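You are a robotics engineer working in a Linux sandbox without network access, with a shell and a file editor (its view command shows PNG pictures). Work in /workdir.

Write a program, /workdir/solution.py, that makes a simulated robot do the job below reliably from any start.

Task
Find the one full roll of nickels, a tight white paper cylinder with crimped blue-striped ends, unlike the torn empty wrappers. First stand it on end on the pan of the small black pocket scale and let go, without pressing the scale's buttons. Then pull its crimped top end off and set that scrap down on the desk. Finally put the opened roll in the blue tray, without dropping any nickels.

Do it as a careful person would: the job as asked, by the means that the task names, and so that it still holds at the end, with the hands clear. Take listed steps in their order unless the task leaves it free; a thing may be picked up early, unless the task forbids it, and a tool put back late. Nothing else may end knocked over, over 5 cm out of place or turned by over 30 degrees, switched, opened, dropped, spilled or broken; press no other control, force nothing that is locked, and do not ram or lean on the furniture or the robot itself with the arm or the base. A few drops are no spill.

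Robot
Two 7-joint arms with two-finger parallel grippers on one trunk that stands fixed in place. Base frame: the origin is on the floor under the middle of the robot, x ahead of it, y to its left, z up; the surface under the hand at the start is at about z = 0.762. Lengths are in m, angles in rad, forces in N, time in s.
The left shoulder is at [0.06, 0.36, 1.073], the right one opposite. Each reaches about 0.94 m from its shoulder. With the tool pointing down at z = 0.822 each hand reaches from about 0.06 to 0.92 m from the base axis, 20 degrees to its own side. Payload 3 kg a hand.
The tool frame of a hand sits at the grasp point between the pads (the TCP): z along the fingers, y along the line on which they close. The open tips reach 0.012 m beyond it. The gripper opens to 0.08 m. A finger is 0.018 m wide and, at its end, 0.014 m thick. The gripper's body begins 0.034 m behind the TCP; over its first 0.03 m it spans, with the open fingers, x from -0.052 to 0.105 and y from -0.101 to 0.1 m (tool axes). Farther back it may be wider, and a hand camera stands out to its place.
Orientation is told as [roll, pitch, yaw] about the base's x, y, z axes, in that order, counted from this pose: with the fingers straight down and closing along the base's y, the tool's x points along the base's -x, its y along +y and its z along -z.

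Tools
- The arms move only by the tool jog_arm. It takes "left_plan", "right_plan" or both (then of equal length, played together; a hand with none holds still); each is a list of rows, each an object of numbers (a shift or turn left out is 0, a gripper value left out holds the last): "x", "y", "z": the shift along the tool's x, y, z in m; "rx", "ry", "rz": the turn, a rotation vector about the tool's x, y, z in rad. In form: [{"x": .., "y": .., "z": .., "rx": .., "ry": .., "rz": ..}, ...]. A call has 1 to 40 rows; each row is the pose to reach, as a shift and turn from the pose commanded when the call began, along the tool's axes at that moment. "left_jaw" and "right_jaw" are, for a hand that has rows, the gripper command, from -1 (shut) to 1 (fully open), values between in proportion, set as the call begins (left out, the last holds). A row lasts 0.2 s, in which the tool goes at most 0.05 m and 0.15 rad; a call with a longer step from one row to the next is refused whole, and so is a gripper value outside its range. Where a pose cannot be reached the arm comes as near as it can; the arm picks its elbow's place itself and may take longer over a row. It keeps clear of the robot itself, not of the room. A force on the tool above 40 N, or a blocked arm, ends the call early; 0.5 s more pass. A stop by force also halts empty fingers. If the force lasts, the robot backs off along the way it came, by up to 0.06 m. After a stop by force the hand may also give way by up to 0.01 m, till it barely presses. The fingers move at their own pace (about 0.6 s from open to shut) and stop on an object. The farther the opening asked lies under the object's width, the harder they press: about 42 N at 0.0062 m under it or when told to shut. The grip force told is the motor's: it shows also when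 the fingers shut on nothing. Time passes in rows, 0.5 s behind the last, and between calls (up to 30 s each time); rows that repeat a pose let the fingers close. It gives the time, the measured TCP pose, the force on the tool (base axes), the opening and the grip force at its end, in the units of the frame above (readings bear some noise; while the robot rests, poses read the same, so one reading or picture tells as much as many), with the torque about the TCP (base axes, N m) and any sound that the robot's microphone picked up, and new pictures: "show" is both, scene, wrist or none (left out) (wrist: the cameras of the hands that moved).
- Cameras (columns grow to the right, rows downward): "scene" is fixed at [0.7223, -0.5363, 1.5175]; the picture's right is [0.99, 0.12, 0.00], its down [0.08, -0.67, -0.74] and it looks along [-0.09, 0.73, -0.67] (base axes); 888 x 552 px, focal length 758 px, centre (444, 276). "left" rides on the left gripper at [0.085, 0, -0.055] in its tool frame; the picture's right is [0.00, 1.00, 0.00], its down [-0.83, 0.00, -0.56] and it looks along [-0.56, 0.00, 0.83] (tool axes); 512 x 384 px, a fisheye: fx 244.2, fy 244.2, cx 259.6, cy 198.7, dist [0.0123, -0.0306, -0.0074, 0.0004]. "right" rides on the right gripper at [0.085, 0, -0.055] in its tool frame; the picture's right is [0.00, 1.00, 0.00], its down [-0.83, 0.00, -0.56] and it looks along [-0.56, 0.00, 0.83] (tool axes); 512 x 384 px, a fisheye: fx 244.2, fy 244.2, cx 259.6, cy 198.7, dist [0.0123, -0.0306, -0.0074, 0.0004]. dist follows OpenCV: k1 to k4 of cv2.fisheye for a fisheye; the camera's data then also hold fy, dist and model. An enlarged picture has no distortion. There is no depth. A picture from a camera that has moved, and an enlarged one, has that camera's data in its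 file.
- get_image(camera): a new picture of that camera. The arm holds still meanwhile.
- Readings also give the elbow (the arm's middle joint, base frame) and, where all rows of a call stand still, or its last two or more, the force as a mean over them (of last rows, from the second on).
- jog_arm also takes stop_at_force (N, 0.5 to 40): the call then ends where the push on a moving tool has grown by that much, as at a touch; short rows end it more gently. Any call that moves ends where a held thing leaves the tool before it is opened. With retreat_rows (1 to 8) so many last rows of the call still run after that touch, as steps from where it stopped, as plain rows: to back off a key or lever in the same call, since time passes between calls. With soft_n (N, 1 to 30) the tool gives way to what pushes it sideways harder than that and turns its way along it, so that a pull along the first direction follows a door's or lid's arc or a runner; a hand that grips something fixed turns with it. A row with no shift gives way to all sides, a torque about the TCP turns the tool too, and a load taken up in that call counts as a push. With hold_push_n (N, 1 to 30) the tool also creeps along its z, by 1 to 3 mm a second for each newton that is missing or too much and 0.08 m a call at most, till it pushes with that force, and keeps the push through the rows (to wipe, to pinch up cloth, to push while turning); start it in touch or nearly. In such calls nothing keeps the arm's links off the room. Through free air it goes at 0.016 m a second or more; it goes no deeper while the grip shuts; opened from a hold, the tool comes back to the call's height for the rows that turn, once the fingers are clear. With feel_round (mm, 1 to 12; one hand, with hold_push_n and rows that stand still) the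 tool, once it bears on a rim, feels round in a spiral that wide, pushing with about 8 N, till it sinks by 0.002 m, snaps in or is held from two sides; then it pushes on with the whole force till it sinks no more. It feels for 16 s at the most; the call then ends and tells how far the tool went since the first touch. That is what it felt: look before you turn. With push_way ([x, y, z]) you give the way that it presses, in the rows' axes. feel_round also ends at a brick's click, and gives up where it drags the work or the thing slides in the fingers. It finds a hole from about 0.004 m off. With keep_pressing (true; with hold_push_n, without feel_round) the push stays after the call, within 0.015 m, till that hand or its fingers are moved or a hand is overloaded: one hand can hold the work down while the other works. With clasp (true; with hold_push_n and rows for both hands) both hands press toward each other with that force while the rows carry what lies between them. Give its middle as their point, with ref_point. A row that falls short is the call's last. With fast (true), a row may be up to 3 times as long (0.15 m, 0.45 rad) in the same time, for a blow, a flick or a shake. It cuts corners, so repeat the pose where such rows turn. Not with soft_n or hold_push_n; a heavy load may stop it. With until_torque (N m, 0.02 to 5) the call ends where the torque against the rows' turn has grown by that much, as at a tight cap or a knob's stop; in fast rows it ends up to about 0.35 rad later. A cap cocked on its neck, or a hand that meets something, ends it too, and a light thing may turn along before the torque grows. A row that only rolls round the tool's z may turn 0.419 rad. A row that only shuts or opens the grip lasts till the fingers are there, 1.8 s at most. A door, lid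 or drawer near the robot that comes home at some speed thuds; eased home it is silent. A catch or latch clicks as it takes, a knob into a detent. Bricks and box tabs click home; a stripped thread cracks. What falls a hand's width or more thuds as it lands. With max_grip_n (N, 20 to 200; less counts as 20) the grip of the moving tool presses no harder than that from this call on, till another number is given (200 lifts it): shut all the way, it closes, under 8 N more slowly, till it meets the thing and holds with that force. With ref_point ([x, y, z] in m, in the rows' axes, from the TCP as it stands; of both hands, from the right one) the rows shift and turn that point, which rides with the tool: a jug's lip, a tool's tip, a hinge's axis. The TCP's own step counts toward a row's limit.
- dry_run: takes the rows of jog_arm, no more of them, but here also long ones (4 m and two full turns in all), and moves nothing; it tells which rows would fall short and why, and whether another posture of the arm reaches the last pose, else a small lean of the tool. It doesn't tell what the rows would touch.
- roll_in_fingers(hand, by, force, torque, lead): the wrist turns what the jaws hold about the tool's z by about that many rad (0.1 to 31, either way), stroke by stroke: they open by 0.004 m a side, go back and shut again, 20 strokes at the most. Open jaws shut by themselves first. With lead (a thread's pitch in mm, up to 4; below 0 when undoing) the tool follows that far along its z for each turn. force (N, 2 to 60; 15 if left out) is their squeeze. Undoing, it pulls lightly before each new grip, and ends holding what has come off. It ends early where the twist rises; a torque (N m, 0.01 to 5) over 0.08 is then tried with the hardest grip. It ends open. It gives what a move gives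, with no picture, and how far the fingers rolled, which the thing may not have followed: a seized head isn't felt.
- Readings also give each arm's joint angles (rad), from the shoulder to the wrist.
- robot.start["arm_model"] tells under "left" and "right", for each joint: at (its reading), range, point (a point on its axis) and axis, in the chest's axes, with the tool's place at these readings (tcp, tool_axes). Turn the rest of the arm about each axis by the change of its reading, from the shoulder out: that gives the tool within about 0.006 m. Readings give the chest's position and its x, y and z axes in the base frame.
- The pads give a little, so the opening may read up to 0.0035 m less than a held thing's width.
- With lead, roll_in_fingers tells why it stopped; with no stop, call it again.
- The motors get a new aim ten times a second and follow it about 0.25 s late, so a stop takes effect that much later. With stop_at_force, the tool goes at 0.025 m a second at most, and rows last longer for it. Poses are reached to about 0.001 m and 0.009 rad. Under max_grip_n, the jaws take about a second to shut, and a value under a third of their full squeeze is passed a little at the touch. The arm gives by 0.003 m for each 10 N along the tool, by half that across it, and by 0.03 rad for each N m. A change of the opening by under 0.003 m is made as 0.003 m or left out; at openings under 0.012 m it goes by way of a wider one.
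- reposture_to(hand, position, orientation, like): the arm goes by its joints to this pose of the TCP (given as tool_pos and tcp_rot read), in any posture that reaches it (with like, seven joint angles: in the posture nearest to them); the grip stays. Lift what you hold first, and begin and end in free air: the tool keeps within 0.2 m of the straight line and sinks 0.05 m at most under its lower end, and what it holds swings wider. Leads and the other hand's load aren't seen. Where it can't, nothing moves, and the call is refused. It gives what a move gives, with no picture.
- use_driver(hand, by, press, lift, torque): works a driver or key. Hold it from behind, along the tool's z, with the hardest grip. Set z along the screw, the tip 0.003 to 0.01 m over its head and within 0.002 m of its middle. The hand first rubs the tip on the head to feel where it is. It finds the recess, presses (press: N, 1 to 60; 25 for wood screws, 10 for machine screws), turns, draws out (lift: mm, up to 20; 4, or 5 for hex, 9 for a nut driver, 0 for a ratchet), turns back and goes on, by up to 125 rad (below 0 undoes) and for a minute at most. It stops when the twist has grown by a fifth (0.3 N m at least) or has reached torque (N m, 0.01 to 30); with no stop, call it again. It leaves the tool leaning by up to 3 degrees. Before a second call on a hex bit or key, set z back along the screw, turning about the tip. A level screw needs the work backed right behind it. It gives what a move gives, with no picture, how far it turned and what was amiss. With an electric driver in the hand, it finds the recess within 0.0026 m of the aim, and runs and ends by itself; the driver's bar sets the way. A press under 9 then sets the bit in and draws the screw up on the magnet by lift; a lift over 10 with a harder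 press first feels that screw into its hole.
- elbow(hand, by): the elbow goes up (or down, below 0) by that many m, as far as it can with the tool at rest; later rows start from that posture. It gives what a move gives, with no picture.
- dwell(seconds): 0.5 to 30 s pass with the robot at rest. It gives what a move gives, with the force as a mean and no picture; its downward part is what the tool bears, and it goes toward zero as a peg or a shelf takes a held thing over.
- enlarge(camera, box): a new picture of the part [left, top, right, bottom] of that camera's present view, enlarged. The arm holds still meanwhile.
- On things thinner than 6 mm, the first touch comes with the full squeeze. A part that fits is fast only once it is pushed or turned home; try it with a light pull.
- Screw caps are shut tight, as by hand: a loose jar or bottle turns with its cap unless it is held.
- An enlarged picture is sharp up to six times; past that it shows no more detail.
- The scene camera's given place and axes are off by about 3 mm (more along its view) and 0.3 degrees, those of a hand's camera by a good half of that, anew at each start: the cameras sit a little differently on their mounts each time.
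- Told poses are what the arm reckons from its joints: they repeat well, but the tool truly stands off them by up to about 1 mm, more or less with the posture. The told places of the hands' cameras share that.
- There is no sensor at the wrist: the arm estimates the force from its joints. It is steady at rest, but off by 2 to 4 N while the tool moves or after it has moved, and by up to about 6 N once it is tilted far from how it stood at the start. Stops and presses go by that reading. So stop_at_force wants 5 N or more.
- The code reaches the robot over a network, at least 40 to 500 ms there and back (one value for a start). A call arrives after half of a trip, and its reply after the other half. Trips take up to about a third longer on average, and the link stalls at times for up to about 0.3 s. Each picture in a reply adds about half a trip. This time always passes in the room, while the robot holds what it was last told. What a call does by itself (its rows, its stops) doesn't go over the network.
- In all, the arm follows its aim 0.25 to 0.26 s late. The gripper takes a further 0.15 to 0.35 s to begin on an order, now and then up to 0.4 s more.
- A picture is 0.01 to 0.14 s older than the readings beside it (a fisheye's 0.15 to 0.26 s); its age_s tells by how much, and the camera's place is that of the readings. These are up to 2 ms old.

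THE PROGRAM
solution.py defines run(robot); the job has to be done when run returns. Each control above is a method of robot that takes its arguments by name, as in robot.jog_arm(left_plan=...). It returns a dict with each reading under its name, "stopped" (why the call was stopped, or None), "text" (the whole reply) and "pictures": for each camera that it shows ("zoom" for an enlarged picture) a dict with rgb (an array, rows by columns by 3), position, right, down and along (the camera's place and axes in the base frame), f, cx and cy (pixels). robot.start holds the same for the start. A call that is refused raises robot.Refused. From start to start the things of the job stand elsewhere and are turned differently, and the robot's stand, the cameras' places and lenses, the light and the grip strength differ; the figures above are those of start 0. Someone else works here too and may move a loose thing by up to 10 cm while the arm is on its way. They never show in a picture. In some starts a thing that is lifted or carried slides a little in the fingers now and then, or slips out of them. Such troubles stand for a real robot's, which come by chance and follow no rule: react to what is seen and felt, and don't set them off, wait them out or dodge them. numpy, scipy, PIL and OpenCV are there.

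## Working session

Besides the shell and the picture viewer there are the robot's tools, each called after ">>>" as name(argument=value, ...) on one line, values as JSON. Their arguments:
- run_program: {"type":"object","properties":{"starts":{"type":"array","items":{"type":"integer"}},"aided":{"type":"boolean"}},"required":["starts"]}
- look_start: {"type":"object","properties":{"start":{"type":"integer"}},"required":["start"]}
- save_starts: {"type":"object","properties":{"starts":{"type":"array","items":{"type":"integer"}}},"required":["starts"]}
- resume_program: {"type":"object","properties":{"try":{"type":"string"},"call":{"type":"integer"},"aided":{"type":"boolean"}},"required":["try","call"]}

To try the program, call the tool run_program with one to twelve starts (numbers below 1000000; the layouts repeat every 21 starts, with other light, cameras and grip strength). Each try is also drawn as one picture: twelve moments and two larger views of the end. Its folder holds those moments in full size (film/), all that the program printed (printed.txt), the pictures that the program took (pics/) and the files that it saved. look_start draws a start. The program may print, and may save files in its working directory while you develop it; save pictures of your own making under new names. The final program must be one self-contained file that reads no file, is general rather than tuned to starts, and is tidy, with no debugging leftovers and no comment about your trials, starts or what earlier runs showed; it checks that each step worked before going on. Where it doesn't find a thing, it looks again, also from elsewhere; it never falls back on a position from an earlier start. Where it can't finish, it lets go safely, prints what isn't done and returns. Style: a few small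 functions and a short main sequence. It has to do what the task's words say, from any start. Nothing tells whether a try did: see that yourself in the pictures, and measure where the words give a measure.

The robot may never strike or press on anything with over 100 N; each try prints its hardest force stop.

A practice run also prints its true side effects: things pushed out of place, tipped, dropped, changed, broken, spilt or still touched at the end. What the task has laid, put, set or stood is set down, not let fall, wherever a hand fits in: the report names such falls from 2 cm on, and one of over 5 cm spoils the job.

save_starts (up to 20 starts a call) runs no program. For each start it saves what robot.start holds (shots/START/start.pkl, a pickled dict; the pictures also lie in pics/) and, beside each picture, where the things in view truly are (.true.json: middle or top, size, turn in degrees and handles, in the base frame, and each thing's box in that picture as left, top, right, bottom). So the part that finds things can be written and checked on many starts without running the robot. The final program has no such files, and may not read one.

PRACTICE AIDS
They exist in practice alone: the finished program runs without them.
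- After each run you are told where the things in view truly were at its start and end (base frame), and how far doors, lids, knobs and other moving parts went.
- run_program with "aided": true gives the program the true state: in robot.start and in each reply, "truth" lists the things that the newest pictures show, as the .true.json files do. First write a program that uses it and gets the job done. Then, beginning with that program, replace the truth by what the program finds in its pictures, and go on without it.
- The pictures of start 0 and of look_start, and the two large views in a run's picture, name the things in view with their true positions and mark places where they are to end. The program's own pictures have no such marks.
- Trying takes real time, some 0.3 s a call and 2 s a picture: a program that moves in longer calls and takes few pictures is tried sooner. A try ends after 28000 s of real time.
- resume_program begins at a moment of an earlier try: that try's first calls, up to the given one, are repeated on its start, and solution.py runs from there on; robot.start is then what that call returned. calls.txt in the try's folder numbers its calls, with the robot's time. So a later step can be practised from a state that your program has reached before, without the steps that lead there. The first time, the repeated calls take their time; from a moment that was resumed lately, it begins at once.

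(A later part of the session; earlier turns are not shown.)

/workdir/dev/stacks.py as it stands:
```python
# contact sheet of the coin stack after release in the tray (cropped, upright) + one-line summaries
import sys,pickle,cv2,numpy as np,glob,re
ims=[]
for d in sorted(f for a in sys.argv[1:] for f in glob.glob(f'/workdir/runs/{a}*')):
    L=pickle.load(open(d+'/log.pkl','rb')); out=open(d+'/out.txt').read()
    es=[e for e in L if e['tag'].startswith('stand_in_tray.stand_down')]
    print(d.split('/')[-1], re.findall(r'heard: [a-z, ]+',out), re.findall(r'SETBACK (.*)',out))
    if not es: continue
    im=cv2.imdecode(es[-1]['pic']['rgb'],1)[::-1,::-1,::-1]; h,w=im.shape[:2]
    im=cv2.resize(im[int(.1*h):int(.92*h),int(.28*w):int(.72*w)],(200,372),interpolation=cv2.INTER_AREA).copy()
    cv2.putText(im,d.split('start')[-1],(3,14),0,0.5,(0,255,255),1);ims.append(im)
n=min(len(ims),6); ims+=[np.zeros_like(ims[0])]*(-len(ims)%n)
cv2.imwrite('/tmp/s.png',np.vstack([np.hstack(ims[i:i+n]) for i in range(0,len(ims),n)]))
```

View /tmp/s.png

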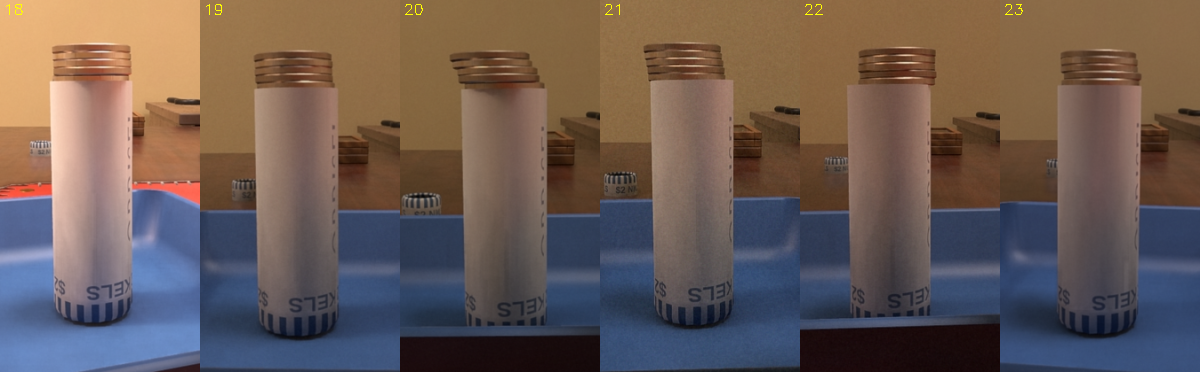

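>>> run_program(starts=[1040,2077,3114,4151,5188,6225,7262,8299,9336,10373])

```text
start 1040: the program ran to its end; ended at 94 s after 67 calls; force stops 0; side effects: none; picture: runs/026_start1040/film.png
truly, at the start (base frame, m): nickel roll middle [0.873, -0.057, 0.803], turned -90.0 degrees; scale pan top [0.75, 0.17, 0.78], turned -90.0 degrees; coin tray middle [0.551, -0.02, 0.776], turned -93.0 degrees; focus ring middle [0.788, 0.34, 0.896], turned to 0.0 degrees (shut 0.0, open 180.0); coin microscope middle [0.8, 0.34, 0.896], turned -90.0 degrees; scale power button middle [0.678, 0.198, 0.775], slid to -0.0 (shut 0.0, open 0.002); microscope power button middle [0.742, 0.285, 0.777], slid to -0.0 (shut 0.0, open 0.002); scale tare button middle [0.678, 0.142, 0.775], slid to -0.0 (shut 0.0, open 0.002); scale pan middle [0.75, 0.17, 0.779], slid to 0.0 (shut 0.0, open 0.003); pocket scale middle [0.73, 0.17, 0.767], turned -90.0 degrees; nickel middle [0.602, 0.469, 0.773], turned -70.0 degrees; coin case lid middle [0.569, 0.485, 0.785], turned to -0.0 degrees (shut 0.0, open 105.0); nickel middle [0.648, -0.251, 0.763], turned -90.0 degrees; nickel middle [0.651, -0.187, 0.763], turned -10.0 degrees; coin case middle [0.57, 0.485, 0.77], turned -90.0 degrees; nickel middle [0.65, -0.31, 0.763], turned -80.0 degrees
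truly, at the end (base frame, m): nickel roll middle [0.55, -0.01, 0.807], turned -21.0 degrees; scale pan top [0.75, 0.17, 0.78], turned -90.0 degrees; coin tray middle [0.551, -0.02, 0.776], turned -93.0 degrees; nickel middle [0.644, -0.086, 0.763], turned -15.0 degrees; nickel middle [0.646, -0.11, 0.763], turned -20.0 degrees; nickel middle [0.648, -0.136, 0.763], turned -12.0 degrees; nickel middle [0.649, -0.163, 0.763], turned -5.0 degrees; nickel middle [0.651, -0.187, 0.763], turned -10.0 degrees; nickel middle [0.648, -0.251, 0.763], turned -90.0 degrees; scale tare button middle [0.678, 0.142, 0.775], slid to -0.0 (shut 0.0, open 0.002); crimped wrapper end middle [0.501, 0.201, 0.767], turned -22.0 degrees; nickel middle [0.65, -0.31, 0.763], turned -80.0 degrees; scale power button middle [0.678, 0.198, 0.775], slid to -0.0 (shut 0.0, open 0.002); large loupe lens middle [0.734, -0.287, 0.771], turned to -145.0 degrees (shut 0.0, open -170.0); pocket scale middle [0.73, 0.17, 0.767], turned -90.0 degrees; scale pan middle [0.75, 0.17, 0.779], slid to 0.0 (shut 0.0, open 0.003)
truly, parts that move: focus ring turns from 0 (shut) to 180 (open) degrees: 0 at the start, 0 to 0 on the way, 0 at the end; scale power button slides from 0 (shut) to 2 (open) mm: -0 at the start, -0 to -0 on the way, -0 at the end; microscope power button slides from 0 (shut) to 2 (open) mm: -0 at the start, -0 to -0 on the way, -0 at the end; scale tare button slides from 0 (shut) to 2 (open) mm: -0 at the start, -0 to -0 on the way, -0 at the end; scale pan slides from 0 (shut) to 3 (open) mm: 0 at the start, 0 to 2.7 on the way, 0 at the end; coin case lid turns from 0 (shut) to 105 (open) degrees: -0 at the start, -0 to -0 on the way, -0 at the end; large loupe lens turns from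 0 (shut) to -170 (open) degrees: -145 at the start, -145 to -145 on the way, -145 at the end
Done.

start 2077: the program ran to its end; ended at 95 s after 67 calls; force stops 0; side effects: none; picture: runs/026_start2077/film.png
truly, at the start (base frame, m): nickel roll middle [0.873, -0.007, 0.803], turned -90.0 degrees; scale pan top [0.75, 0.22, 0.78], turned -90.0 degrees; coin tray middle [0.54, -0.063, 0.776], turned 87.0 degrees; nickel middle [0.648, -0.201, 0.763], turned -90.0 degrees; folding loupe middle [0.72, -0.269, 0.771], turned -90.0 degrees; nickel middle [0.65, -0.26, 0.763], turned -80.0 degrees; small loupe lens middle [0.713, -0.278, 0.771], turned to -0.0 degrees (shut 0.0, open -170.0); large loupe lens middle [0.734, -0.237, 0.771], turned to -145.0 degrees (shut 0.0, open -170.0); nickel middle [0.651, -0.137, 0.763], turned -10.0 degrees; nickel middle [0.65, -0.327, 0.763], turned -100.0 degrees; nickel middle [0.649, -0.113, 0.763], turned -5.0 degrees; nickel middle [0.649, -0.35, 0.763], turned -75.0 degrees; nickel middle [0.648, -0.086, 0.763], turned -12.0 degrees; nickel middle [0.649, -0.373, 0.763], turned -85.0 degrees; nickel middle [0.646, -0.06, 0.763], turned -20.0 degrees; torn coin wrapper middle [0.87, -0.259, 0.791], turned -90.0 degrees
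truly, at the end (base frame, m): nickel roll middle [0.536, -0.054, 0.806], turned -26.0 degrees; scale pan top [0.75, 0.22, 0.78], turned -90.0 degrees; coin tray middle [0.54, -0.063, 0.776], turned 87.0 degrees; nickel middle [0.649, -0.113, 0.763], turned -5.0 degrees; nickel middle [0.648, -0.086, 0.763], turned -12.0 degrees; nickel middle [0.646, -0.06, 0.763], turned -20.0 degrees; nickel middle [0.651, -0.137, 0.763], turned -10.0 degrees; nickel middle [0.644, -0.036, 0.763], turned -15.0 degrees; nickel middle [0.648, -0.201, 0.763], turned -90.0 degrees; nickel middle [0.65, -0.26, 0.763], turned -80.0 degrees; large loupe lens middle [0.734, -0.237, 0.771], turned to -145.0 degrees (shut 0.0, open -170.0); folding loupe middle [0.72, -0.269, 0.771], turned -90.0 degrees; small loupe lens middle [0.713, -0.278, 0.771], turned to -0.0 degrees (shut 0.0, open -170.0); nickel middle [0.65, -0.327, 0.763], turned -100.0 degrees; nickel middle [0.649, -0.35, 0.763], turned -75.0 degrees; crimped wrapper end middle [0.5, 0.204, 0.767], turned -27.0 degrees
truly, parts that move: small loupe lens turns from 0 (shut) to -170 (open) degrees: -0 at the start, -0 to -0 on the way, -0 at the end; large loupe lens turns from 0 (shut) to -170 (open) degrees: -145 at the start, -145 to -145 on the way, -145 at the end; scale power button slides from 0 (shut) to 2 (open) mm: -0 at the start, -0 to -0 on the way, -0 at the end; focus ring turns from 0 (shut) to 180 (open) degrees: 0 at the start, 0 to 0 on the way, 0 at the end; scale tare button slides from 0 (shut) to 2 (open) mm: -0 at the start, -0 to -0 on the way, -0 at the end; coin case lid turns from 0 (shut) to 105 (open) degrees: -0 at the start, -0 to -0 on the way, -0 at the end; scale pan slides from 0 (shut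) to 3 (open) mm: 0 at the start, 0 to 2.2 on the way, 0 at the end; microscope power button slides from 0 (shut) to 2 (open) mm: -0 at the start, -0 to -0 on the way, -0 at the end
Done.

start 3114: the program ran to its end; ended at 106 s after 67 calls; force stops 0; side effects: none; picture: runs/026_start3114/film.png
truly, at the start (base frame, m): nickel roll middle [0.873, -0.056, 0.803], turned -90.0 degrees; scale pan top [0.75, 0.17, 0.78], turned -90.0 degrees; coin tray middle [0.584, -0.014, 0.777], turned 174.0 degrees; focus ring middle [0.788, 0.34, 0.896], turned to 0.0 degrees (shut 0.0, open 180.0); nickel middle [0.648, -0.251, 0.763], turned -90.0 degrees; nickel middle [0.651, -0.187, 0.763], turned -10.0 degrees; nickel middle [0.649, -0.162, 0.763], turned -5.0 degrees; nickel middle [0.648, -0.136, 0.763], turned -12.0 degrees; nickel middle [0.651, -0.31, 0.763], turned -80.0 degrees; coin microscope middle [0.8, 0.34, 0.896], turned -90.0 degrees; nickel middle [0.646, -0.11, 0.763], turned -20.0 degrees; nickel middle [0.644, -0.086, 0.763], turned -15.0 degrees; scale power button middle [0.678, 0.198, 0.775], slid to -0.0 (shut 0.0, open 0.002); nickel middle [0.65, -0.377, 0.763], turned -100.0 degrees; small loupe lens middle [0.713, -0.328, 0.771], turned to -0.0 degrees (shut 0.0, open -170.0); folding loupe middle [0.72, -0.319, 0.771], turned -90.0 degrees
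truly, at the end (base frame, m): nickel roll middle [0.582, -0.008, 0.807], turned -21.0 degrees; scale pan top [0.75, 0.17, 0.78], turned -90.0 degrees; coin tray middle [0.584, -0.014, 0.777], turned 174.0 degrees; nickel middle [0.644, -0.086, 0.763], turned -15.0 degrees; nickel middle [0.646, -0.11, 0.763], turned -20.0 degrees; nickel middle [0.648, -0.136, 0.763], turned -12.0 degrees; nickel middle [0.649, -0.162, 0.763], turned -5.0 degrees; nickel middle [0.651, -0.187, 0.763], turned -10.0 degrees; nickel middle [0.648, -0.251, 0.763], turned -90.0 degrees; scale tare button middle [0.678, 0.142, 0.775], slid to -0.0 (shut 0.0, open 0.002); nickel middle [0.651, -0.31, 0.763], turned -80.0 degrees; scale power button middle [0.678, 0.198, 0.775], slid to -0.0 (shut 0.0, open 0.002); crimped wrapper end middle [0.501, 0.199, 0.767], turned -21.0 degrees; pocket scale middle [0.73, 0.17, 0.767], turned -90.0 degrees; large loupe lens middle [0.734, -0.287, 0.771], turned to -145.0 degrees (shut 0.0, open -170.0); scale pan middle [0.75, 0.17, 0.779], slid to 0.0 (shut 0.0, open 0.003)
truly, parts that move: focus ring turns from 0 (shut) to 180 (open) degrees: 0 at the start, 0 to 0 on the way, 0 at the end; scale power button slides from 0 (shut) to 2 (open) mm: -0 at the start, -0 to -0 on the way, -0 at the end; small loupe lens turns from 0 (shut) to -170 (open) degrees: -0 at the start, -0 to -0 on the way, -0 at the end; coin case lid turns from 0 (shut) to 105 (open) degrees: -0 at the start, -0 to -0 on the way, -0 at the end; scale pan slides from 0 (shut) to 3 (open) mm: 0 at the start, 0 to 2.7 on the way, 0 at the end; scale tare button slides from 0 (shut) to 2 (open) mm: -0 at the start, -0 to -0 on the way, -0 at the end; microscope power button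 slides from 0 (shut) to 2 (open) mm: -0 at the start, -0 to -0 on the way, -0 at the end; large loupe lens turns from 0 (shut) to -170 (open) degrees: -145 at the start, -145 to -145 on the way, -145 at the end
Done.

start 4151: the program ran to its end; ended at 157 s after 119 calls; force stops 0; side effects: none; picture: runs/026_start4151/film.png
truly, at the start (base frame, m): nickel roll middle [0.873, -0.057, 0.803], turned -90.0 degrees; scale pan top [0.75, 0.17, 0.78], turned -90.0 degrees; coin tray middle [0.548, -0.049, 0.776], turned -16.0 degrees; scale power button middle [0.678, 0.198, 0.775], slid to -0.0 (shut 0.0, open 0.002); scale tare button middle [0.678, 0.142, 0.775], slid to -0.0 (shut 0.0, open 0.002); focus ring middle [0.788, 0.34, 0.896], turned to 0.0 degrees (shut 0.0, open 180.0); pocket scale middle [0.73, 0.17, 0.767], turned -90.0 degrees; scale pan middle [0.75, 0.17, 0.779], slid to 0.0 (shut 0.0, open 0.003); nickel middle [0.65, -0.31, 0.763], turned -80.0 degrees; nickel middle [0.65, -0.377, 0.763], turned -100.0 degrees; small loupe lens middle [0.713, -0.328, 0.771], turned to -0.0 degrees (shut 0.0, open -170.0); nickel middle [0.649, -0.4, 0.763], turned -75.0 degrees; folding loupe middle [0.72, -0.319, 0.771], turned -90.0 degrees; nickel middle [0.648, -0.251, 0.763], turned -90.0 degrees; microscope power button middle [0.742, 0.285, 0.777], slid to -0.0 (shut 0.0, open 0.002); coin microscope middle [0.8, 0.34, 0.896], turned -90.0 degrees
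truly, at the end (base frame, m): nickel roll middle [0.545, -0.045, 0.807], turned -21.0 degrees; scale pan top [0.75, 0.17, 0.78], turned -90.0 degrees; coin tray middle [0.548, -0.049, 0.776], turned -16.0 degrees; nickel middle [0.644, -0.086, 0.763], turned -15.0 degrees; nickel middle [0.646, -0.11, 0.763], turned -20.0 degrees; nickel middle [0.648, -0.136, 0.763], turned -12.0 degrees; nickel middle [0.649, -0.163, 0.763], turned -5.0 degrees; crimped wrapper end middle [0.499, 0.202, 0.767], turned -20.0 degrees; scale tare button middle [0.678, 0.142, 0.775], slid to -0.0 (shut 0.0, open 0.002); nickel middle [0.651, -0.187, 0.763], turned -10.0 degrees; scale power button middle [0.678, 0.198, 0.775], slid to -0.0 (shut 0.0, open 0.002); nickel middle [0.648, -0.251, 0.763], turned -90.0 degrees; pocket scale middle [0.73, 0.17, 0.767], turned -90.0 degrees; scale pan middle [0.75, 0.17, 0.779], slid to 0.0 (shut 0.0, open 0.003); nickel middle [0.65, -0.31, 0.763], turned -80.0 degrees; microscope power button middle [0.742, 0.285, 0.777], slid to -0.0 (shut 0.0, open 0.002)
truly, parts that move: scale power button slides from 0 (shut) to 2 (open) mm: -0 at the start, -0 to -0 on the way, -0 at the end; scale tare button slides from 0 (shut) to 2 (open) mm: -0 at the start, -0 to -0 on the way, -0 at the end; focus ring turns from 0 (shut) to 180 (open) degrees: 0 at the start, 0 to 0 on the way, 0 at the end; scale pan slides from 0 (shut) to 3 (open) mm: 0 at the start, 0 to 3.1 on the way, 0 at the end; small loupe lens turns from 0 (shut) to -170 (open) degrees: -0 at the start, -0 to -0 on the way, -0 at the end; microscope power button slides from 0 (shut) to 2 (open) mm: -0 at the start, -0 to -0 on the way, -0 at the end; coin case lid turns from 0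 (shut) to 105 (open) degrees: -0 at the start, -0 to -0 on the way, -0 at the end; large loupe lens turns from 0 (shut) to -170 (open) degrees: -145 at the start, -145 to -145 on the way, -145 at the end
setback the roll did not stay standing
setback the roll is no longer where it was
setback the roll is no longer where it was
setback the roll is no longer where it was
setback the roll is no longer where it was
Not done: stand in tray - the roll is no longer where it was

start 5188: the program ran to its end; ended at 169 s after 116 calls; force stops 0; side effects: none; picture: runs/026_start5188/film.png
truly, at the start (base frame, m): nickel roll middle [0.873, -0.107, 0.803], turned -90.0 degrees; scale pan top [0.75, 0.12, 0.78], turned -90.0 degrees; coin tray middle [0.541, -0.167, 0.776], turned 3.0 degrees; nickel middle [0.648, -0.301, 0.763], turned -90.0 degrees; nickel middle [0.65, -0.237, 0.763], turned -10.0 degrees; nickel middle [0.649, -0.213, 0.763], turned -5.0 degrees; nickel middle [0.648, -0.186, 0.763], turned -12.0 degrees; nickel middle [0.65, -0.36, 0.763], turned -80.0 degrees; nickel middle [0.646, -0.16, 0.763], turned -20.0 degrees; large loupe lens middle [0.734, -0.337, 0.771], turned to -145.0 degrees (shut 0.0, open -170.0); folding loupe middle [0.72, -0.369, 0.771], turned -90.0 degrees; small loupe lens middle [0.713, -0.378, 0.771], turned to -0.0 degrees (shut 0.0, open -170.0); nickel middle [0.644, -0.136, 0.763], turned -15.0 degrees; nickel middle [0.65, -0.427, 0.763], turned -100.0 degrees; nickel middle [0.649, -0.45, 0.763], turned -75.0 degrees; nickel middle [0.649, -0.473, 0.763], turned -85.0 degrees
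truly, at the end (base frame, m): nickel roll middle [0.537, -0.163, 0.807], turned -18.0 degrees; scale pan top [0.75, 0.12, 0.78], turned -90.0 degrees; coin tray middle [0.541, -0.167, 0.776], turned 3.0 degrees; nickel middle [0.646, -0.16, 0.763], turned -20.0 degrees; nickel middle [0.648, -0.186, 0.763], turned -12.0 degrees; nickel middle [0.644, -0.136, 0.763], turned -15.0 degrees; nickel middle [0.649, -0.213, 0.763], turned -5.0 degrees; nickel middle [0.65, -0.237, 0.763], turned -10.0 degrees; nickel middle [0.648, -0.301, 0.763], turned -90.0 degrees; scale tare button middle [0.678, 0.092, 0.775], slid to -0.0 (shut 0.0, open 0.002); nickel middle [0.65, -0.36, 0.763], turned -80.0 degrees; scale power button middle [0.678, 0.148, 0.775], slid to -0.0 (shut 0.0, open 0.002); crimped wrapper end middle [0.5, 0.2, 0.767], turned -18.0 degrees; pocket scale middle [0.73, 0.12, 0.767], turned -90.0 degrees; scale pan middle [0.75, 0.12, 0.779], slid to 0.0 (shut 0.0, open 0.003); large loupe lens middle [0.734, -0.337, 0.771], turned to -145.0 degrees (shut 0.0, open -170.0)
truly, parts that move: large loupe lens turns from 0 (shut) to -170 (open) degrees: -145 at the start, -145 to -145 on the way, -145 at the end; small loupe lens turns from 0 (shut) to -170 (open) degrees: -0 at the start, -0 to -0 on the way, -0 at the end; coin case lid turns from 0 (shut) to 105 (open) degrees: -0 at the start, -0 to -0 on the way, -0 at the end; focus ring turns from 0 (shut) to 180 (open) degrees: 0 at the start, 0 to 0 on the way, 0 at the end; scale power button slides from 0 (shut) to 2 (open) mm: -0 at the start, -0 to -0 on the way, -0 at the end; scale pan slides from 0 (shut) to 3 (open) mm: 0 at the start, 0 to 2.8 on the way, 0 at the end; scale tare button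 slides from 0 (shut) to 2 (open) mm: -0 at the start, -0 to -0 on the way, -0 at the end; microscope power button slides from 0 (shut) to 2 (open) mm: -0 at the start, -0 to -0 on the way, -0 at the end
setback the roll did not stay standing
setback the roll is no longer where it was
setback the roll is no longer where it was
setback the roll is no longer where it was
setback the roll is no longer where it was
Not done: stand in tray - the roll is no longer where it was

start 6225: the program ran to its end; ended at 166 s after 116 calls; force stops 0; side effects: none; picture: runs/026_start6225/film.png
truly, at the start (base frame, m): nickel roll middle [0.873, -0.057, 0.803], turned -90.0 degrees; scale pan top [0.75, 0.17, 0.78], turned -90.0 degrees; coin tray middle [0.553, -0.051, 0.776], turned -17.0 degrees; focus ring middle [0.788, 0.34, 0.896], turned to 0.0 degrees (shut 0.0, open 180.0); coin microscope middle [0.8, 0.34, 0.896], turned -90.0 degrees; scale power button middle [0.678, 0.198, 0.775], slid to -0.0 (shut 0.0, open 0.002); microscope power button middle [0.742, 0.285, 0.777], slid to -0.0 (shut 0.0, open 0.002); nickel middle [0.648, -0.251, 0.763], turned -90.0 degrees; scale tare button middle [0.678, 0.142, 0.775], slid to -0.0 (shut 0.0, open 0.002); nickel middle [0.651, -0.187, 0.763], turned -10.0 degrees; nickel middle [0.65, -0.31, 0.763], turned -80.0 degrees; scale pan middle [0.75, 0.17, 0.779], slid to 0.0 (shut 0.0, open 0.003); nickel middle [0.649, -0.163, 0.763], turned -5.0 degrees; pocket scale middle [0.73, 0.17, 0.767], turned -90.0 degrees; nickel middle [0.648, -0.136, 0.763], turned -12.0 degrees; nickel middle [0.646, -0.11, 0.763], turned -20.0 degrees
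truly, at the end (base frame, m): nickel roll middle [0.549, -0.045, 0.807], turned -21.0 degrees; scale pan top [0.75, 0.17, 0.78], turned -90.0 degrees; coin tray middle [0.553, -0.051, 0.776], turned -17.0 degrees; nickel middle [0.644, -0.086, 0.763], turned -15.0 degrees; nickel middle [0.646, -0.11, 0.763], turned -20.0 degrees; nickel middle [0.648, -0.136, 0.763], turned -12.0 degrees; nickel middle [0.649, -0.163, 0.763], turned -5.0 degrees; crimped wrapper end middle [0.5, 0.199, 0.767], turned -21.0 degrees; nickel middle [0.651, -0.187, 0.763], turned -10.0 degrees; scale tare button middle [0.678, 0.142, 0.775], slid to -0.0 (shut 0.0, open 0.002); scale power button middle [0.678, 0.198, 0.775], slid to -0.0 (shut 0.0, open 0.002); nickel middle [0.648, -0.251, 0.763], turned -90.0 degrees; pocket scale middle [0.73, 0.17, 0.767], turned -90.0 degrees; scale pan middle [0.75, 0.17, 0.779], slid to 0.0 (shut 0.0, open 0.003); microscope power button middle [0.742, 0.285, 0.777], slid to -0.0 (shut 0.0, open 0.002); large loupe lens middle [0.734, -0.287, 0.771], turned to -145.0 degrees (shut 0.0, open -170.0)
truly, parts that move: focus ring turns from 0 (shut) to 180 (open) degrees: 0 at the start, 0 to 0 on the way, 0 at the end; scale power button slides from 0 (shut) to 2 (open) mm: -0 at the start, -0 to -0 on the way, -0 at the end; microscope power button slides from 0 (shut) to 2 (open) mm: -0 at the start, -0 to -0 on the way, -0 at the end; scale tare button slides from 0 (shut) to 2 (open) mm: -0 at the start, -0 to -0 on the way, -0 at the end; scale pan slides from 0 (shut) to 3 (open) mm: 0 at the start, 0 to 2.9 on the way, 0 at the end; coin case lid turns from 0 (shut) to 105 (open) degrees: -0 at the start, -0 to -0 on the way, -0 at the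 end; large loupe lens turns from 0 (shut) to -170 (open) degrees: -145 at the start, -145 to -145 on the way, -145 at the end
setback the roll did not stay standing
setback the roll is no longer where it was
setback the roll is no longer where it was
setback the roll is no longer where it was
setback the roll is no longer where it was
Not done: stand in tray - the roll is no longer where it was

start 7262: the program ran to its end; ended at 91 s after 67 calls; force stops 0; side effects: none; picture: runs/026_start7262/film.png
truly, at the start (base frame, m): nickel roll middle [0.873, -0.057, 0.803], turned -90.0 degrees; scale pan top [0.75, 0.17, 0.78], turned -90.0 degrees; coin tray middle [0.545, -0.056, 0.776], turned -104.0 degrees; focus ring middle [0.788, 0.34, 0.896], turned to 0.0 degrees (shut 0.0, open 180.0); coin microscope middle [0.8, 0.34, 0.896], turned -90.0 degrees; scale power button middle [0.678, 0.198, 0.775], slid to -0.0 (shut 0.0, open 0.002); scale tare button middle [0.678, 0.142, 0.775], slid to -0.0 (shut 0.0, open 0.002); microscope power button middle [0.742, 0.285, 0.777], slid to -0.0 (shut 0.0, open 0.002); scale pan middle [0.75, 0.17, 0.779], slid to 0.0 (shut 0.0, open 0.003); pocket scale middle [0.73, 0.17, 0.767], turned -90.0 degrees; nickel middle [0.648, -0.251, 0.763], turned -90.0 degrees; nickel middle [0.651, -0.187, 0.763], turned -10.0 degrees; nickel middle [0.649, -0.163, 0.763], turned -5.0 degrees; nickel middle [0.648, -0.136, 0.763], turned -12.0 degrees; nickel middle [0.65, -0.31, 0.763], turned -80.0 degrees; nickel middle [0.646, -0.11, 0.763], turned -20.0 degrees
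truly, at the end (base frame, m): nickel roll middle [0.541, -0.049, 0.807], turned -20.0 degrees; scale pan top [0.75, 0.17, 0.78], turned -90.0 degrees; coin tray middle [0.545, -0.056, 0.776], turned -104.0 degrees; nickel middle [0.644, -0.086, 0.763], turned -15.0 degrees; nickel middle [0.646, -0.11, 0.763], turned -20.0 degrees; nickel middle [0.648, -0.136, 0.763], turned -12.0 degrees; nickel middle [0.649, -0.163, 0.763], turned -5.0 degrees; nickel middle [0.651, -0.187, 0.763], turned -10.0 degrees; nickel middle [0.648, -0.251, 0.763], turned -90.0 degrees; nickel middle [0.65, -0.31, 0.763], turned -80.0 degrees; large loupe lens middle [0.734, -0.287, 0.771], turned to -145.0 degrees (shut 0.0, open -170.0); scale tare button middle [0.678, 0.142, 0.775], slid to -0.0 (shut 0.0, open 0.002); folding loupe middle [0.72, -0.319, 0.771], turned -90.0 degrees; crimped wrapper end middle [0.5, 0.2, 0.767], turned -19.0 degrees; nickel middle [0.65, -0.377, 0.763], turned -100.0 degrees; scale power button middle [0.678, 0.198, 0.775], slid to -0.0 (shut 0.0, open 0.002)
truly, parts that move: focus ring turns from 0 (shut) to 180 (open) degrees: 0 at the start, 0 to 0 on the way, 0 at the end; scale power button slides from 0 (shut) to 2 (open) mm: -0 at the start, -0 to -0 on the way, -0 at the end; scale tare button slides from 0 (shut) to 2 (open) mm: -0 at the start, -0 to -0 on the way, -0 at the end; microscope power button slides from 0 (shut) to 2 (open) mm: -0 at the start, -0 to -0 on the way, -0 at the end; scale pan slides from 0 (shut) to 3 (open) mm: 0 at the start, 0 to 2.8 on the way, 0 at the end; coin case lid turns from 0 (shut) to 105 (open) degrees: -0 at the start, -0 to -0 on the way, -0 at the end; large loupe lens turns from 0 (shut)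 to -170 (open) degrees: -145 at the start, -145 to -145 on the way, -145 at the end
Done.

start 8299: the program ran to its end; ended at 110 s after 67 calls; force stops 0; side effects: none; picture: runs/026_start8299/film.png
truly, at the start (base frame, m): nickel roll middle [0.873, -0.107, 0.803], turned -90.0 degrees; scale pan top [0.75, 0.12, 0.78], turned -90.0 degrees; coin tray middle [0.555, -0.197, 0.776], turned -76.0 degrees; nickel middle [0.648, -0.301, 0.763], turned -90.0 degrees; nickel middle [0.65, -0.36, 0.763], turned -80.0 degrees; nickel middle [0.65, -0.237, 0.763], turned -10.0 degrees; nickel middle [0.649, -0.213, 0.763], turned -5.0 degrees; small loupe lens middle [0.713, -0.378, 0.771], turned to -0.0 degrees (shut 0.0, open -170.0); nickel middle [0.648, -0.186, 0.763], turned -12.0 degrees; folding loupe middle [0.72, -0.369, 0.771], turned -90.0 degrees; focus ring middle [0.788, 0.29, 0.896], turned to 0.0 degrees (shut 0.0, open 180.0); large loupe lens middle [0.734, -0.337, 0.771], turned to -145.0 degrees (shut 0.0, open -170.0); nickel middle [0.65, -0.427, 0.763], turned -100.0 degrees; scale power button middle [0.678, 0.148, 0.775], slid to -0.0 (shut 0.0, open 0.002); nickel middle [0.646, -0.16, 0.763], turned -20.0 degrees; scale tare button middle [0.678, 0.092, 0.775], slid to -0.0 (shut 0.0, open 0.002)
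truly, at the end (base frame, m): nickel roll middle [0.554, -0.187, 0.806], turned -18.0 degrees; scale pan top [0.75, 0.12, 0.78], turned -90.0 degrees; coin tray middle [0.555, -0.197, 0.776], turned -76.0 degrees; nickel middle [0.65, -0.237, 0.763], turned -10.0 degrees; nickel middle [0.649, -0.213, 0.763], turned -5.0 degrees; nickel middle [0.648, -0.186, 0.763], turned -12.0 degrees; nickel middle [0.648, -0.301, 0.763], turned -90.0 degrees; nickel middle [0.646, -0.16, 0.763], turned -20.0 degrees; nickel middle [0.644, -0.136, 0.763], turned -15.0 degrees; nickel middle [0.65, -0.36, 0.763], turned -80.0 degrees; large loupe lens middle [0.734, -0.337, 0.771], turned to -145.0 degrees (shut 0.0, open -170.0); folding loupe middle [0.72, -0.369, 0.771], turned -90.0 degrees; small loupe lens middle [0.713, -0.378, 0.771], turned to -0.0 degrees (shut 0.0, open -170.0); nickel middle [0.65, -0.427, 0.763], turned -100.0 degrees; nickel middle [0.649, -0.45, 0.763], turned -75.0 degrees; nickel middle [0.649, -0.473, 0.763], turned -85.0 degrees
truly, parts that move: small loupe lens turns from 0 (shut) to -170 (open) degrees: -0 at the start, -0 to -0 on the way, -0 at the end; focus ring turns from 0 (shut) to 180 (open) degrees: 0 at the start, 0 to 0 on the way, 0 at the end; large loupe lens turns from 0 (shut) to -170 (open) degrees: -145 at the start, -145 to -145 on the way, -145 at the end; scale power button slides from 0 (shut) to 2 (open) mm: -0 at the start, -0 to -0 on the way, -0 at the end; scale tare button slides from 0 (shut) to 2 (open) mm: -0 at the start, -0 to -0 on the way, -0 at the end; coin case lid turns from 0 (shut) to 105 (open) degrees: -0 at the start, -0 to -0 on the way, -0 at the end; scale pan slides from 0 (shut) to 3 (open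) mm: 0 at the start, 0 to 3 on the way, 0 at the end; microscope power button slides from 0 (shut) to 2 (open) mm: -0 at the start, -0 to -0 on the way, -0 at the end
Done.

start 9336: the program ran to its end; ended at 103 s after 67 calls; force stops 0; side effects: none; picture: runs/026_start9336/film.png
truly, at the start (base frame, m): nickel roll middle [0.873, -0.057, 0.803], turned -90.0 degrees; scale pan top [0.75, 0.17, 0.78], turned -90.0 degrees; coin tray middle [0.548, -0.111, 0.776], turned 49.0 degrees; nickel middle [0.648, -0.251, 0.763], turned -90.0 degrees; nickel middle [0.651, -0.187, 0.763], turned -10.0 degrees; nickel middle [0.649, -0.163, 0.763], turned -5.0 degrees; nickel middle [0.65, -0.31, 0.763], turned -80.0 degrees; large loupe lens middle [0.734, -0.287, 0.771], turned to -145.0 degrees (shut 0.0, open -170.0); scale power button middle [0.678, 0.198, 0.775], slid to -0.0 (shut 0.0, open 0.002); scale tare button middle [0.678, 0.142, 0.775], slid to -0.0 (shut 0.0, open 0.002); folding loupe middle [0.72, -0.319, 0.771], turned -90.0 degrees; small loupe lens middle [0.713, -0.328, 0.771], turned to -0.0 degrees (shut 0.0, open -170.0); nickel middle [0.648, -0.136, 0.763], turned -12.0 degrees; nickel middle [0.646, -0.11, 0.763], turned -20.0 degrees; nickel middle [0.65, -0.377, 0.763], turned -100.0 degrees; nickel middle [0.644, -0.086, 0.763], turned -15.0 degrees
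truly, at the end (base frame, m): nickel roll middle [0.547, -0.105, 0.807], turned -23.0 degrees; scale pan top [0.75, 0.17, 0.78], turned -90.0 degrees; coin tray middle [0.548, -0.111, 0.776], turned 49.0 degrees; nickel middle [0.649, -0.163, 0.763], turned -5.0 degrees; nickel middle [0.648, -0.136, 0.763], turned -12.0 degrees; nickel middle [0.651, -0.187, 0.763], turned -10.0 degrees; nickel middle [0.646, -0.11, 0.763], turned -20.0 degrees; nickel middle [0.644, -0.086, 0.763], turned -15.0 degrees; nickel middle [0.648, -0.251, 0.763], turned -90.0 degrees; nickel middle [0.65, -0.31, 0.763], turned -80.0 degrees; large loupe lens middle [0.734, -0.287, 0.771], turned to -145.0 degrees (shut 0.0, open -170.0); folding loupe middle [0.72, -0.319, 0.771], turned -90.0 degrees; small loupe lens middle [0.713, -0.328, 0.771], turned to -0.0 degrees (shut 0.0, open -170.0); nickel middle [0.65, -0.377, 0.763], turned -100.0 degrees; nickel middle [0.649, -0.4, 0.763], turned -75.0 degrees; nickel middle [0.649, -0.423, 0.763], turned -85.0 degrees
truly, parts that move: large loupe lens turns from 0 (shut) to -170 (open) degrees: -145 at the start, -145 to -145 on the way, -145 at the end; scale power button slides from 0 (shut) to 2 (open) mm: -0 at the start, -0 to -0 on the way, -0 at the end; scale tare button slides from 0 (shut) to 2 (open) mm: -0 at the start, -0 to -0 on the way, -0 at the end; small loupe lens turns from 0 (shut) to -170 (open) degrees: -0 at the start, -0 to -0 on the way, -0 at the end; coin case lid turns from 0 (shut) to 105 (open) degrees: -0 at the start, -0 to -0 on the way, -0 at the end; focus ring turns from 0 (shut) to 180 (open) degrees: 0 at the start, 0 to 0 on the way, 0 at the end; scale pan slides from 0 (shut) to 3 (open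) mm: 0 at the start, 0 to 2.9 on the way, 0 at the end; microscope power button slides from 0 (shut) to 2 (open) mm: -0 at the start, -0 to -0 on the way, -0 at the end
Done.

start 10373: the program ran to its end; ended at 183 s after 115 calls; force stops 0; side effects: none; picture: runs/026_start10373/film.png
truly, at the start (base frame, m): nickel roll middle [0.873, -0.007, 0.803], turned -90.0 degrees; scale pan top [0.75, 0.22, 0.78], turned -90.0 degrees; coin tray middle [0.55, 0.029, 0.776], turned 180.0 degrees; focus ring middle [0.788, 0.39, 0.896], turned to 0.0 degrees (shut 0.0, open 180.0); scale power button middle [0.678, 0.248, 0.775], slid to -0.0 (shut 0.0, open 0.002); scale tare button middle [0.678, 0.192, 0.775], slid to -0.0 (shut 0.0, open 0.002); coin microscope middle [0.8, 0.39, 0.896], turned -90.0 degrees; microscope power button middle [0.742, 0.335, 0.777], slid to -0.0 (shut 0.0, open 0.002); coin case lid middle [0.569, 0.535, 0.785], turned to -0.0 degrees (shut 0.0, open 105.0); nickel middle [0.602, 0.519, 0.773], turned -70.0 degrees; pocket scale middle [0.73, 0.22, 0.767], turned -90.0 degrees; scale pan middle [0.75, 0.22, 0.779], slid to 0.0 (shut 0.0, open 0.003); nickel middle [0.648, -0.201, 0.763], turned -90.0 degrees; nickel middle [0.65, -0.26, 0.763], turned -80.0 degrees; coin case middle [0.57, 0.535, 0.77], turned -90.0 degrees; nickel middle [0.651, -0.137, 0.763], turned -10.0 degrees
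truly, at the end (base frame, m): nickel roll middle [0.548, 0.036, 0.807], turned -26.0 degrees; scale pan top [0.75, 0.22, 0.78], turned -90.0 degrees; coin tray middle [0.55, 0.029, 0.776], turned 180.0 degrees; nickel middle [0.644, -0.036, 0.763], turned -15.0 degrees; crimped wrapper end middle [0.5, 0.202, 0.767], turned -27.0 degrees; nickel middle [0.646, -0.06, 0.763], turned -20.0 degrees; nickel middle [0.648, -0.086, 0.763], turned -12.0 degrees; scale tare button middle [0.678, 0.192, 0.775], slid to -0.0 (shut 0.0, open 0.002); nickel middle [0.649, -0.113, 0.763], turned -5.0 degrees; scale power button middle [0.678, 0.248, 0.775], slid to -0.0 (shut 0.0, open 0.002); nickel middle [0.651, -0.137, 0.763], turned -10.0 degrees; pocket scale middle [0.73, 0.22, 0.767], turned -90.0 degrees; scale pan middle [0.75, 0.22, 0.779], slid to 0.0 (shut 0.0, open 0.003); nickel middle [0.648, -0.201, 0.763], turned -90.0 degrees; microscope power button middle [0.742, 0.335, 0.777], slid to -0.0 (shut 0.0, open 0.002); focus ring middle [0.788, 0.39, 0.896], turned to 0.0 degrees (shut 0.0, open 180.0)
truly, parts that move: focus ring turns from 0 (shut) to 180 (open) degrees: 0 at the start, 0 to 0 on the way, 0 at the end; scale power button slides from 0 (shut) to 2 (open) mm: -0 at the start, -0 to -0 on the way, -0 at the end; scale tare button slides from 0 (shut) to 2 (open) mm: -0 at the start, -0 to -0 on the way, -0 at the end; microscope power button slides from 0 (shut) to 2 (open) mm: -0 at the start, -0 to -0 on the way, -0 at the end; coin case lid turns from 0 (shut) to 105 (open) degrees: -0 at the start, -0 to -0 on the way, -0 at the end; scale pan slides from 0 (shut) to 3 (open) mm: 0 at the start, 0 to 3.1 on the way, 0 at the end; small loupe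 lens turns from 0 (shut) to -170 (open) degrees: -0 at the start, -0 to -0 on the way, -0 at the end; large loupe lens turns from 0 (shut) to -170 (open) degrees: -145 at the start, -145 to -145 on the way, -145 at the end
setback the roll did not stay standing
setback the roll is no longer where it was
setback the roll is no longer where it was
setback the roll is no longer where it was
setback the roll is no longer where it was
Not done: stand in tray - the roll is no longer where it was
```

```bash
cd /workdir && sed -i 's/es\[-1\]/es[0]/' dev/stacks.py && python3 dev/stacks.py 026 | cut -c1-80; sed -n '/stand_in_tray.stand_down/,$p' runs/026_start4151/out.txt | cut -c1-170 | head -36
```

```text
026_start10373 ['heard: pop'] ['the roll did not stay standing', 'the roll is no
026_start1040 ['heard: pop'] []
026_start2077 ['heard: pop'] []
026_start3114 ['heard: pop'] []
026_start4151 ['heard: pop'] ['the roll did not stay standing', 'the roll is no 
026_start5188 ['heard: pop'] ['the roll did not stay standing', 'the roll is no 
026_start6225 ['heard: pop'] ['the roll did not stay standing', 'the roll is no 
026_start7262 ['heard: pop'] []
026_start8299 ['heard: pop'] []
026_start9336 ['heard: pop'] []
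60 83.4 stand_in_tray.stand_down.touch_down right [0.5447, -0.0501, 0.8231] gap 0.0231 23.4 F [-2.6, -2.1, 0.1] [-0.3, -1.1, -2.2]  
61 86.7 stand_in_tray.stand_down.touch_down right [0.5451, -0.0505, 0.8139] gap 0.0231 22.6 F [-2.5, -2.0, 0.2] [-0.6, -1.2, -0.4] stopped in row 14 (right hand): the for
62 88.9 stand_in_tray.stand_down.release.jaws right [0.545, -0.0505, 0.8138] gap 0.0562 0.0 F [-2.5, -2.1, 0.1] [-0.4, -1.5, -0.4]  
63 90.5 stand_in_tray.stand_down.release right [0.5447, -0.0969, 0.8521] gap 0.0562 0.0 F [-2.0, -2.1, 0.3] [-0.7, -1.1, -3.0]  
64    pic stand_in_tray.stand_down right []
      -> fit_roll None
SETBACK the roll did not stay standing
65 92.8 step_back.release.jaws right [0.5447, -0.0967, 0.8519] gap 0.0562 0.0 F [-1.9, -2.1, 0.3] [-0.8, -1.1, -3.0]  
66 94.4 step_back.release right [0.5442, -0.1435, 0.8897] gap 0.0562 0.1 F [-1.5, -2.1, 0.9] [0.0, -0.3, -0.6]  
67 95.4 step_back right [0.5446, -0.1434, 0.9501] gap 0.0562 0.0 F [-0.3, -0.5, 0.8] [-2.3, -2.5, -2.4]  
68 99.8 stand_in_tray.hold_roll.find right [0.5004, -0.1811, 1.0393] gap 0.0562 0.0 F [-1.1, 0.4, 0.3] [0.9, -0.2, -1.2]  
69    pic stand_in_tray.hold_roll.find.spot_roll right []
70    pic stand_in_tray.hold_roll.find.spot_roll right []
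      -> fit_roll None
71    pic stand_in_tray.hold_roll.find.spot_roll right []
      -> fit_roll [ 0.5459 -0.0428  0.802  -0.0226 -0.0182  0.9996]
72 104.2 stand_in_tray.hold_roll.reach_round right [0.4575, -0.1008, 0.8952] gap 0.0603 0.0 F [-0.9, -0.5, 1.0] [-1.4, -2.1, -0.9]  
73    pic stand_in_tray.hold_roll.reach_round right []
      -> fit_roll [ 0.5448 -0.043   0.8056  0.0354  0.0211  0.9992]
74 105.6 stand_in_tray.hold_roll.reach_round right [0.5013, -0.072, 0.8542] gap 0.0603 0.0 F [-0.1, -1.7, -0.7] [-0.9, -0.7, -0.7]  
75    pic stand_in_tray.hold_roll.reach_round right []
      -> fit_roll [ 0.546  -0.0422  0.8042  0.0273  0.0187  0.9995]
76 107.6 stand_in_tray.hold_roll.reach_round right [0.5411, -0.0455, 0.8141] gap 0.0603 0.1 F [-1.8, -1.3, 0.0] [-1.4, -0.9, -0.3]  
77    pic stand_in_tray.hold_roll.reach_round right []
      -> fit_roll None
SETBACK the roll is no longer where it was
78 110.1 step_back.release.jaws right [0.5409, -0.0454, 0.8143] gap 0.0562 0.1 F [-2.1, -0.9, -0.2] [-1.1, -1.0, -0.6]  
79 111.7 step_back.release right [0.503, -0.0714, 0.8526] gap 0.0562 0.0 F [-2.0, -0.8, -0.2] [0.1, -1.8, -1.4]  
80 112.7 step_back right [0.5023, -0.0711, 0.9125] gap 0.0562 0.0 F [-1.9, -1.5, 0.2] [0.1, -1.0, -0.7]  
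81 115.1 stand_in_tray.hold_roll.find right [0.5, -0.1815, 1.0394] gap 0.0562 0.0 F [-2.0, -0.5, 0.4] [-0.7, 1.3, -1.1]  
82    pic stand_in_tray.hold_roll.find.spot_roll right []
83    pic stand_in_tray.hold_roll.find.spot_roll right []
      -> fit_roll None
84    pic stand_in_tray.hold_roll.find.spot_roll right []
      -> fit_roll [ 0.5462 -0.0427  0.8016 -0.0229 -0.0219  0.9995]
85 119.0 stand_in_tray.hold_roll.reach_round right [0.4575, -0.1006, 0.8959] gap 0.0603 0.0 F [-0.8, -0.3, 0.3] [-1.1, -1.7, 0.1]  
```

View /tmp/s.png

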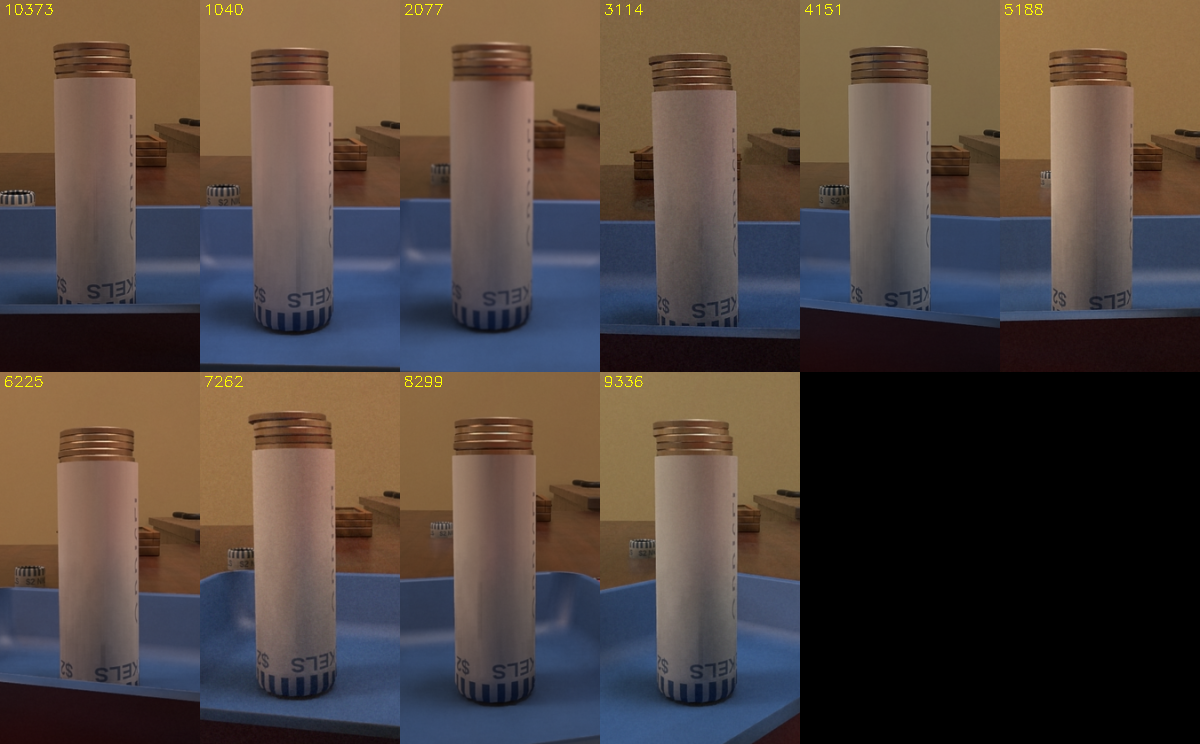

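```bash
cd /workdir && cat > dev/quiet.py <<'E'
import sys,re,glob,numpy as np
np.set_printoptions(precision=1,suppress=True,linewidth=200)
for d in sorted(f for a in sys.argv[1:] for f in glob.glob(f'/workdir/runs/{a}*')):
    tcp={};tag='';first=[];grips=[];trays=[];pans=[];stops=[]
    for l in open(d+'/out.txt'):
        m=re.match(r'\d+ [\d.]+ (\S+) (left|right) \[([^\]]*)\]',l)
        if m:
            tcp[m[2]]=np.array(m[3].split(','),float)
            if 'touch_down' in m[1] and 'stopped' in l: stops.append(round(1000*tcp[m[2]][2]))
            continue
        m=re.match(r'\d+ +pic (\S+)',l)
        if m: tag=m[1];continue
        m=re.match(r' +-> (\w+) \[([^\]]*)\]',l)
        if m:
            v=np.array(m[2].split(),float)
            if m[1]=='fit_roll':
                if tag.startswith('stand_on_scale.hold_roll') and 'check' not in tag: first.append(v[:2])
                if 'check_grip' in tag: grips.append(round(1000*(tcp['right'][2]-(v[2]-v[5]*.0397)),1))
            elif 'spot_tray' in tag: trays.append(v[:2])
            elif 'spot_scale' in tag: pans.append(v[:2])
    sp=lambda a:round(1000*np.ptp(np.array(a),axis=0).max())
    print(d.split('/')[-1],'roll',sp(first),'tray',sp(trays),'pan',sp(pans),'grip',*grips,'stops',*stops)
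E
python3 dev/quiet.py 016 025 026
```

```text
016_start16 roll 1 tray 7 pan 7 grip 51.6 51.6 49.5 49.6 49.9 stops 828 782 816
016_start17 roll 3 tray 11 pan 4 grip 53.0 52.3 50.1 50.7 50.5 stops 830 783 819
025_start18 roll 4 tray 5 pan 4 grip 52.5 52.4 48.9 49.0 50.1 stops 828 781 816
025_start19 roll 1 tray 12 pan 9 grip 52.5 52.6 49.4 49.8 49.9 stops 829 781 816
025_start20 roll 2 tray 11 pan 5 grip 50.6 50.6 48.9 49.3 49.8 stops 830 783 818
025_start21 roll 3 tray 9 pan 3 grip 53.2 53.0 49.2 49.4 49.2 stops 832 782 818
025_start22 roll 5 tray 9 pan 4 grip 56.6 56.2 51.3 51.0 50.9 stops 834 783 820
025_start23 roll 2 tray 8 pan 5 grip 54.0 54.0 51.3 52.1 52.9 stops 832 783 819
026_start10373 roll 2 tray 12 pan 4 grip 52.9 52.9 49.9 50.1 50.0 stops 831 783 818
026_start1040 roll 1 tray 11 pan 3 grip 52.5 52.6 49.1 49.4 49.5 stops 829 782 816
026_start2077 roll 3 tray 11 pan 4 grip 52.0 51.6 50.7 50.7 50.7 stops 832 780 820
026_start3114 roll 2 tray 13 pan 4 grip 52.8 52.9 48.9 49.1 49.6 stops 829 783 816
026_start4151 roll 4 tray 7 pan 5 grip 53.4 53.5 48.4 49.2 49.1 stops 828 782 814
026_start5188 roll 2 tray 8 pan 4 grip 52.4 52.6 49.3 49.2 49.9 stops 830 784 817
026_start6225 roll 3 tray 12 pan 4 grip 52.3 52.2 49.1 48.2 49.1 stops 828 783 815
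026_start7262 roll 3 tray 12 pan 7 grip 52.8 52.5 49.6 49.9 50.2 stops 831 784 819
026_start8299 roll 1 tray 12 pan 7 grip 52.4 52.0 49.6 49.6 50.2 stops 830 781 819
026_start9336 roll 5 tray 9 pan 5 grip 52.9 52.6 49.8 50.2 50.5 stops 829 783 817
```

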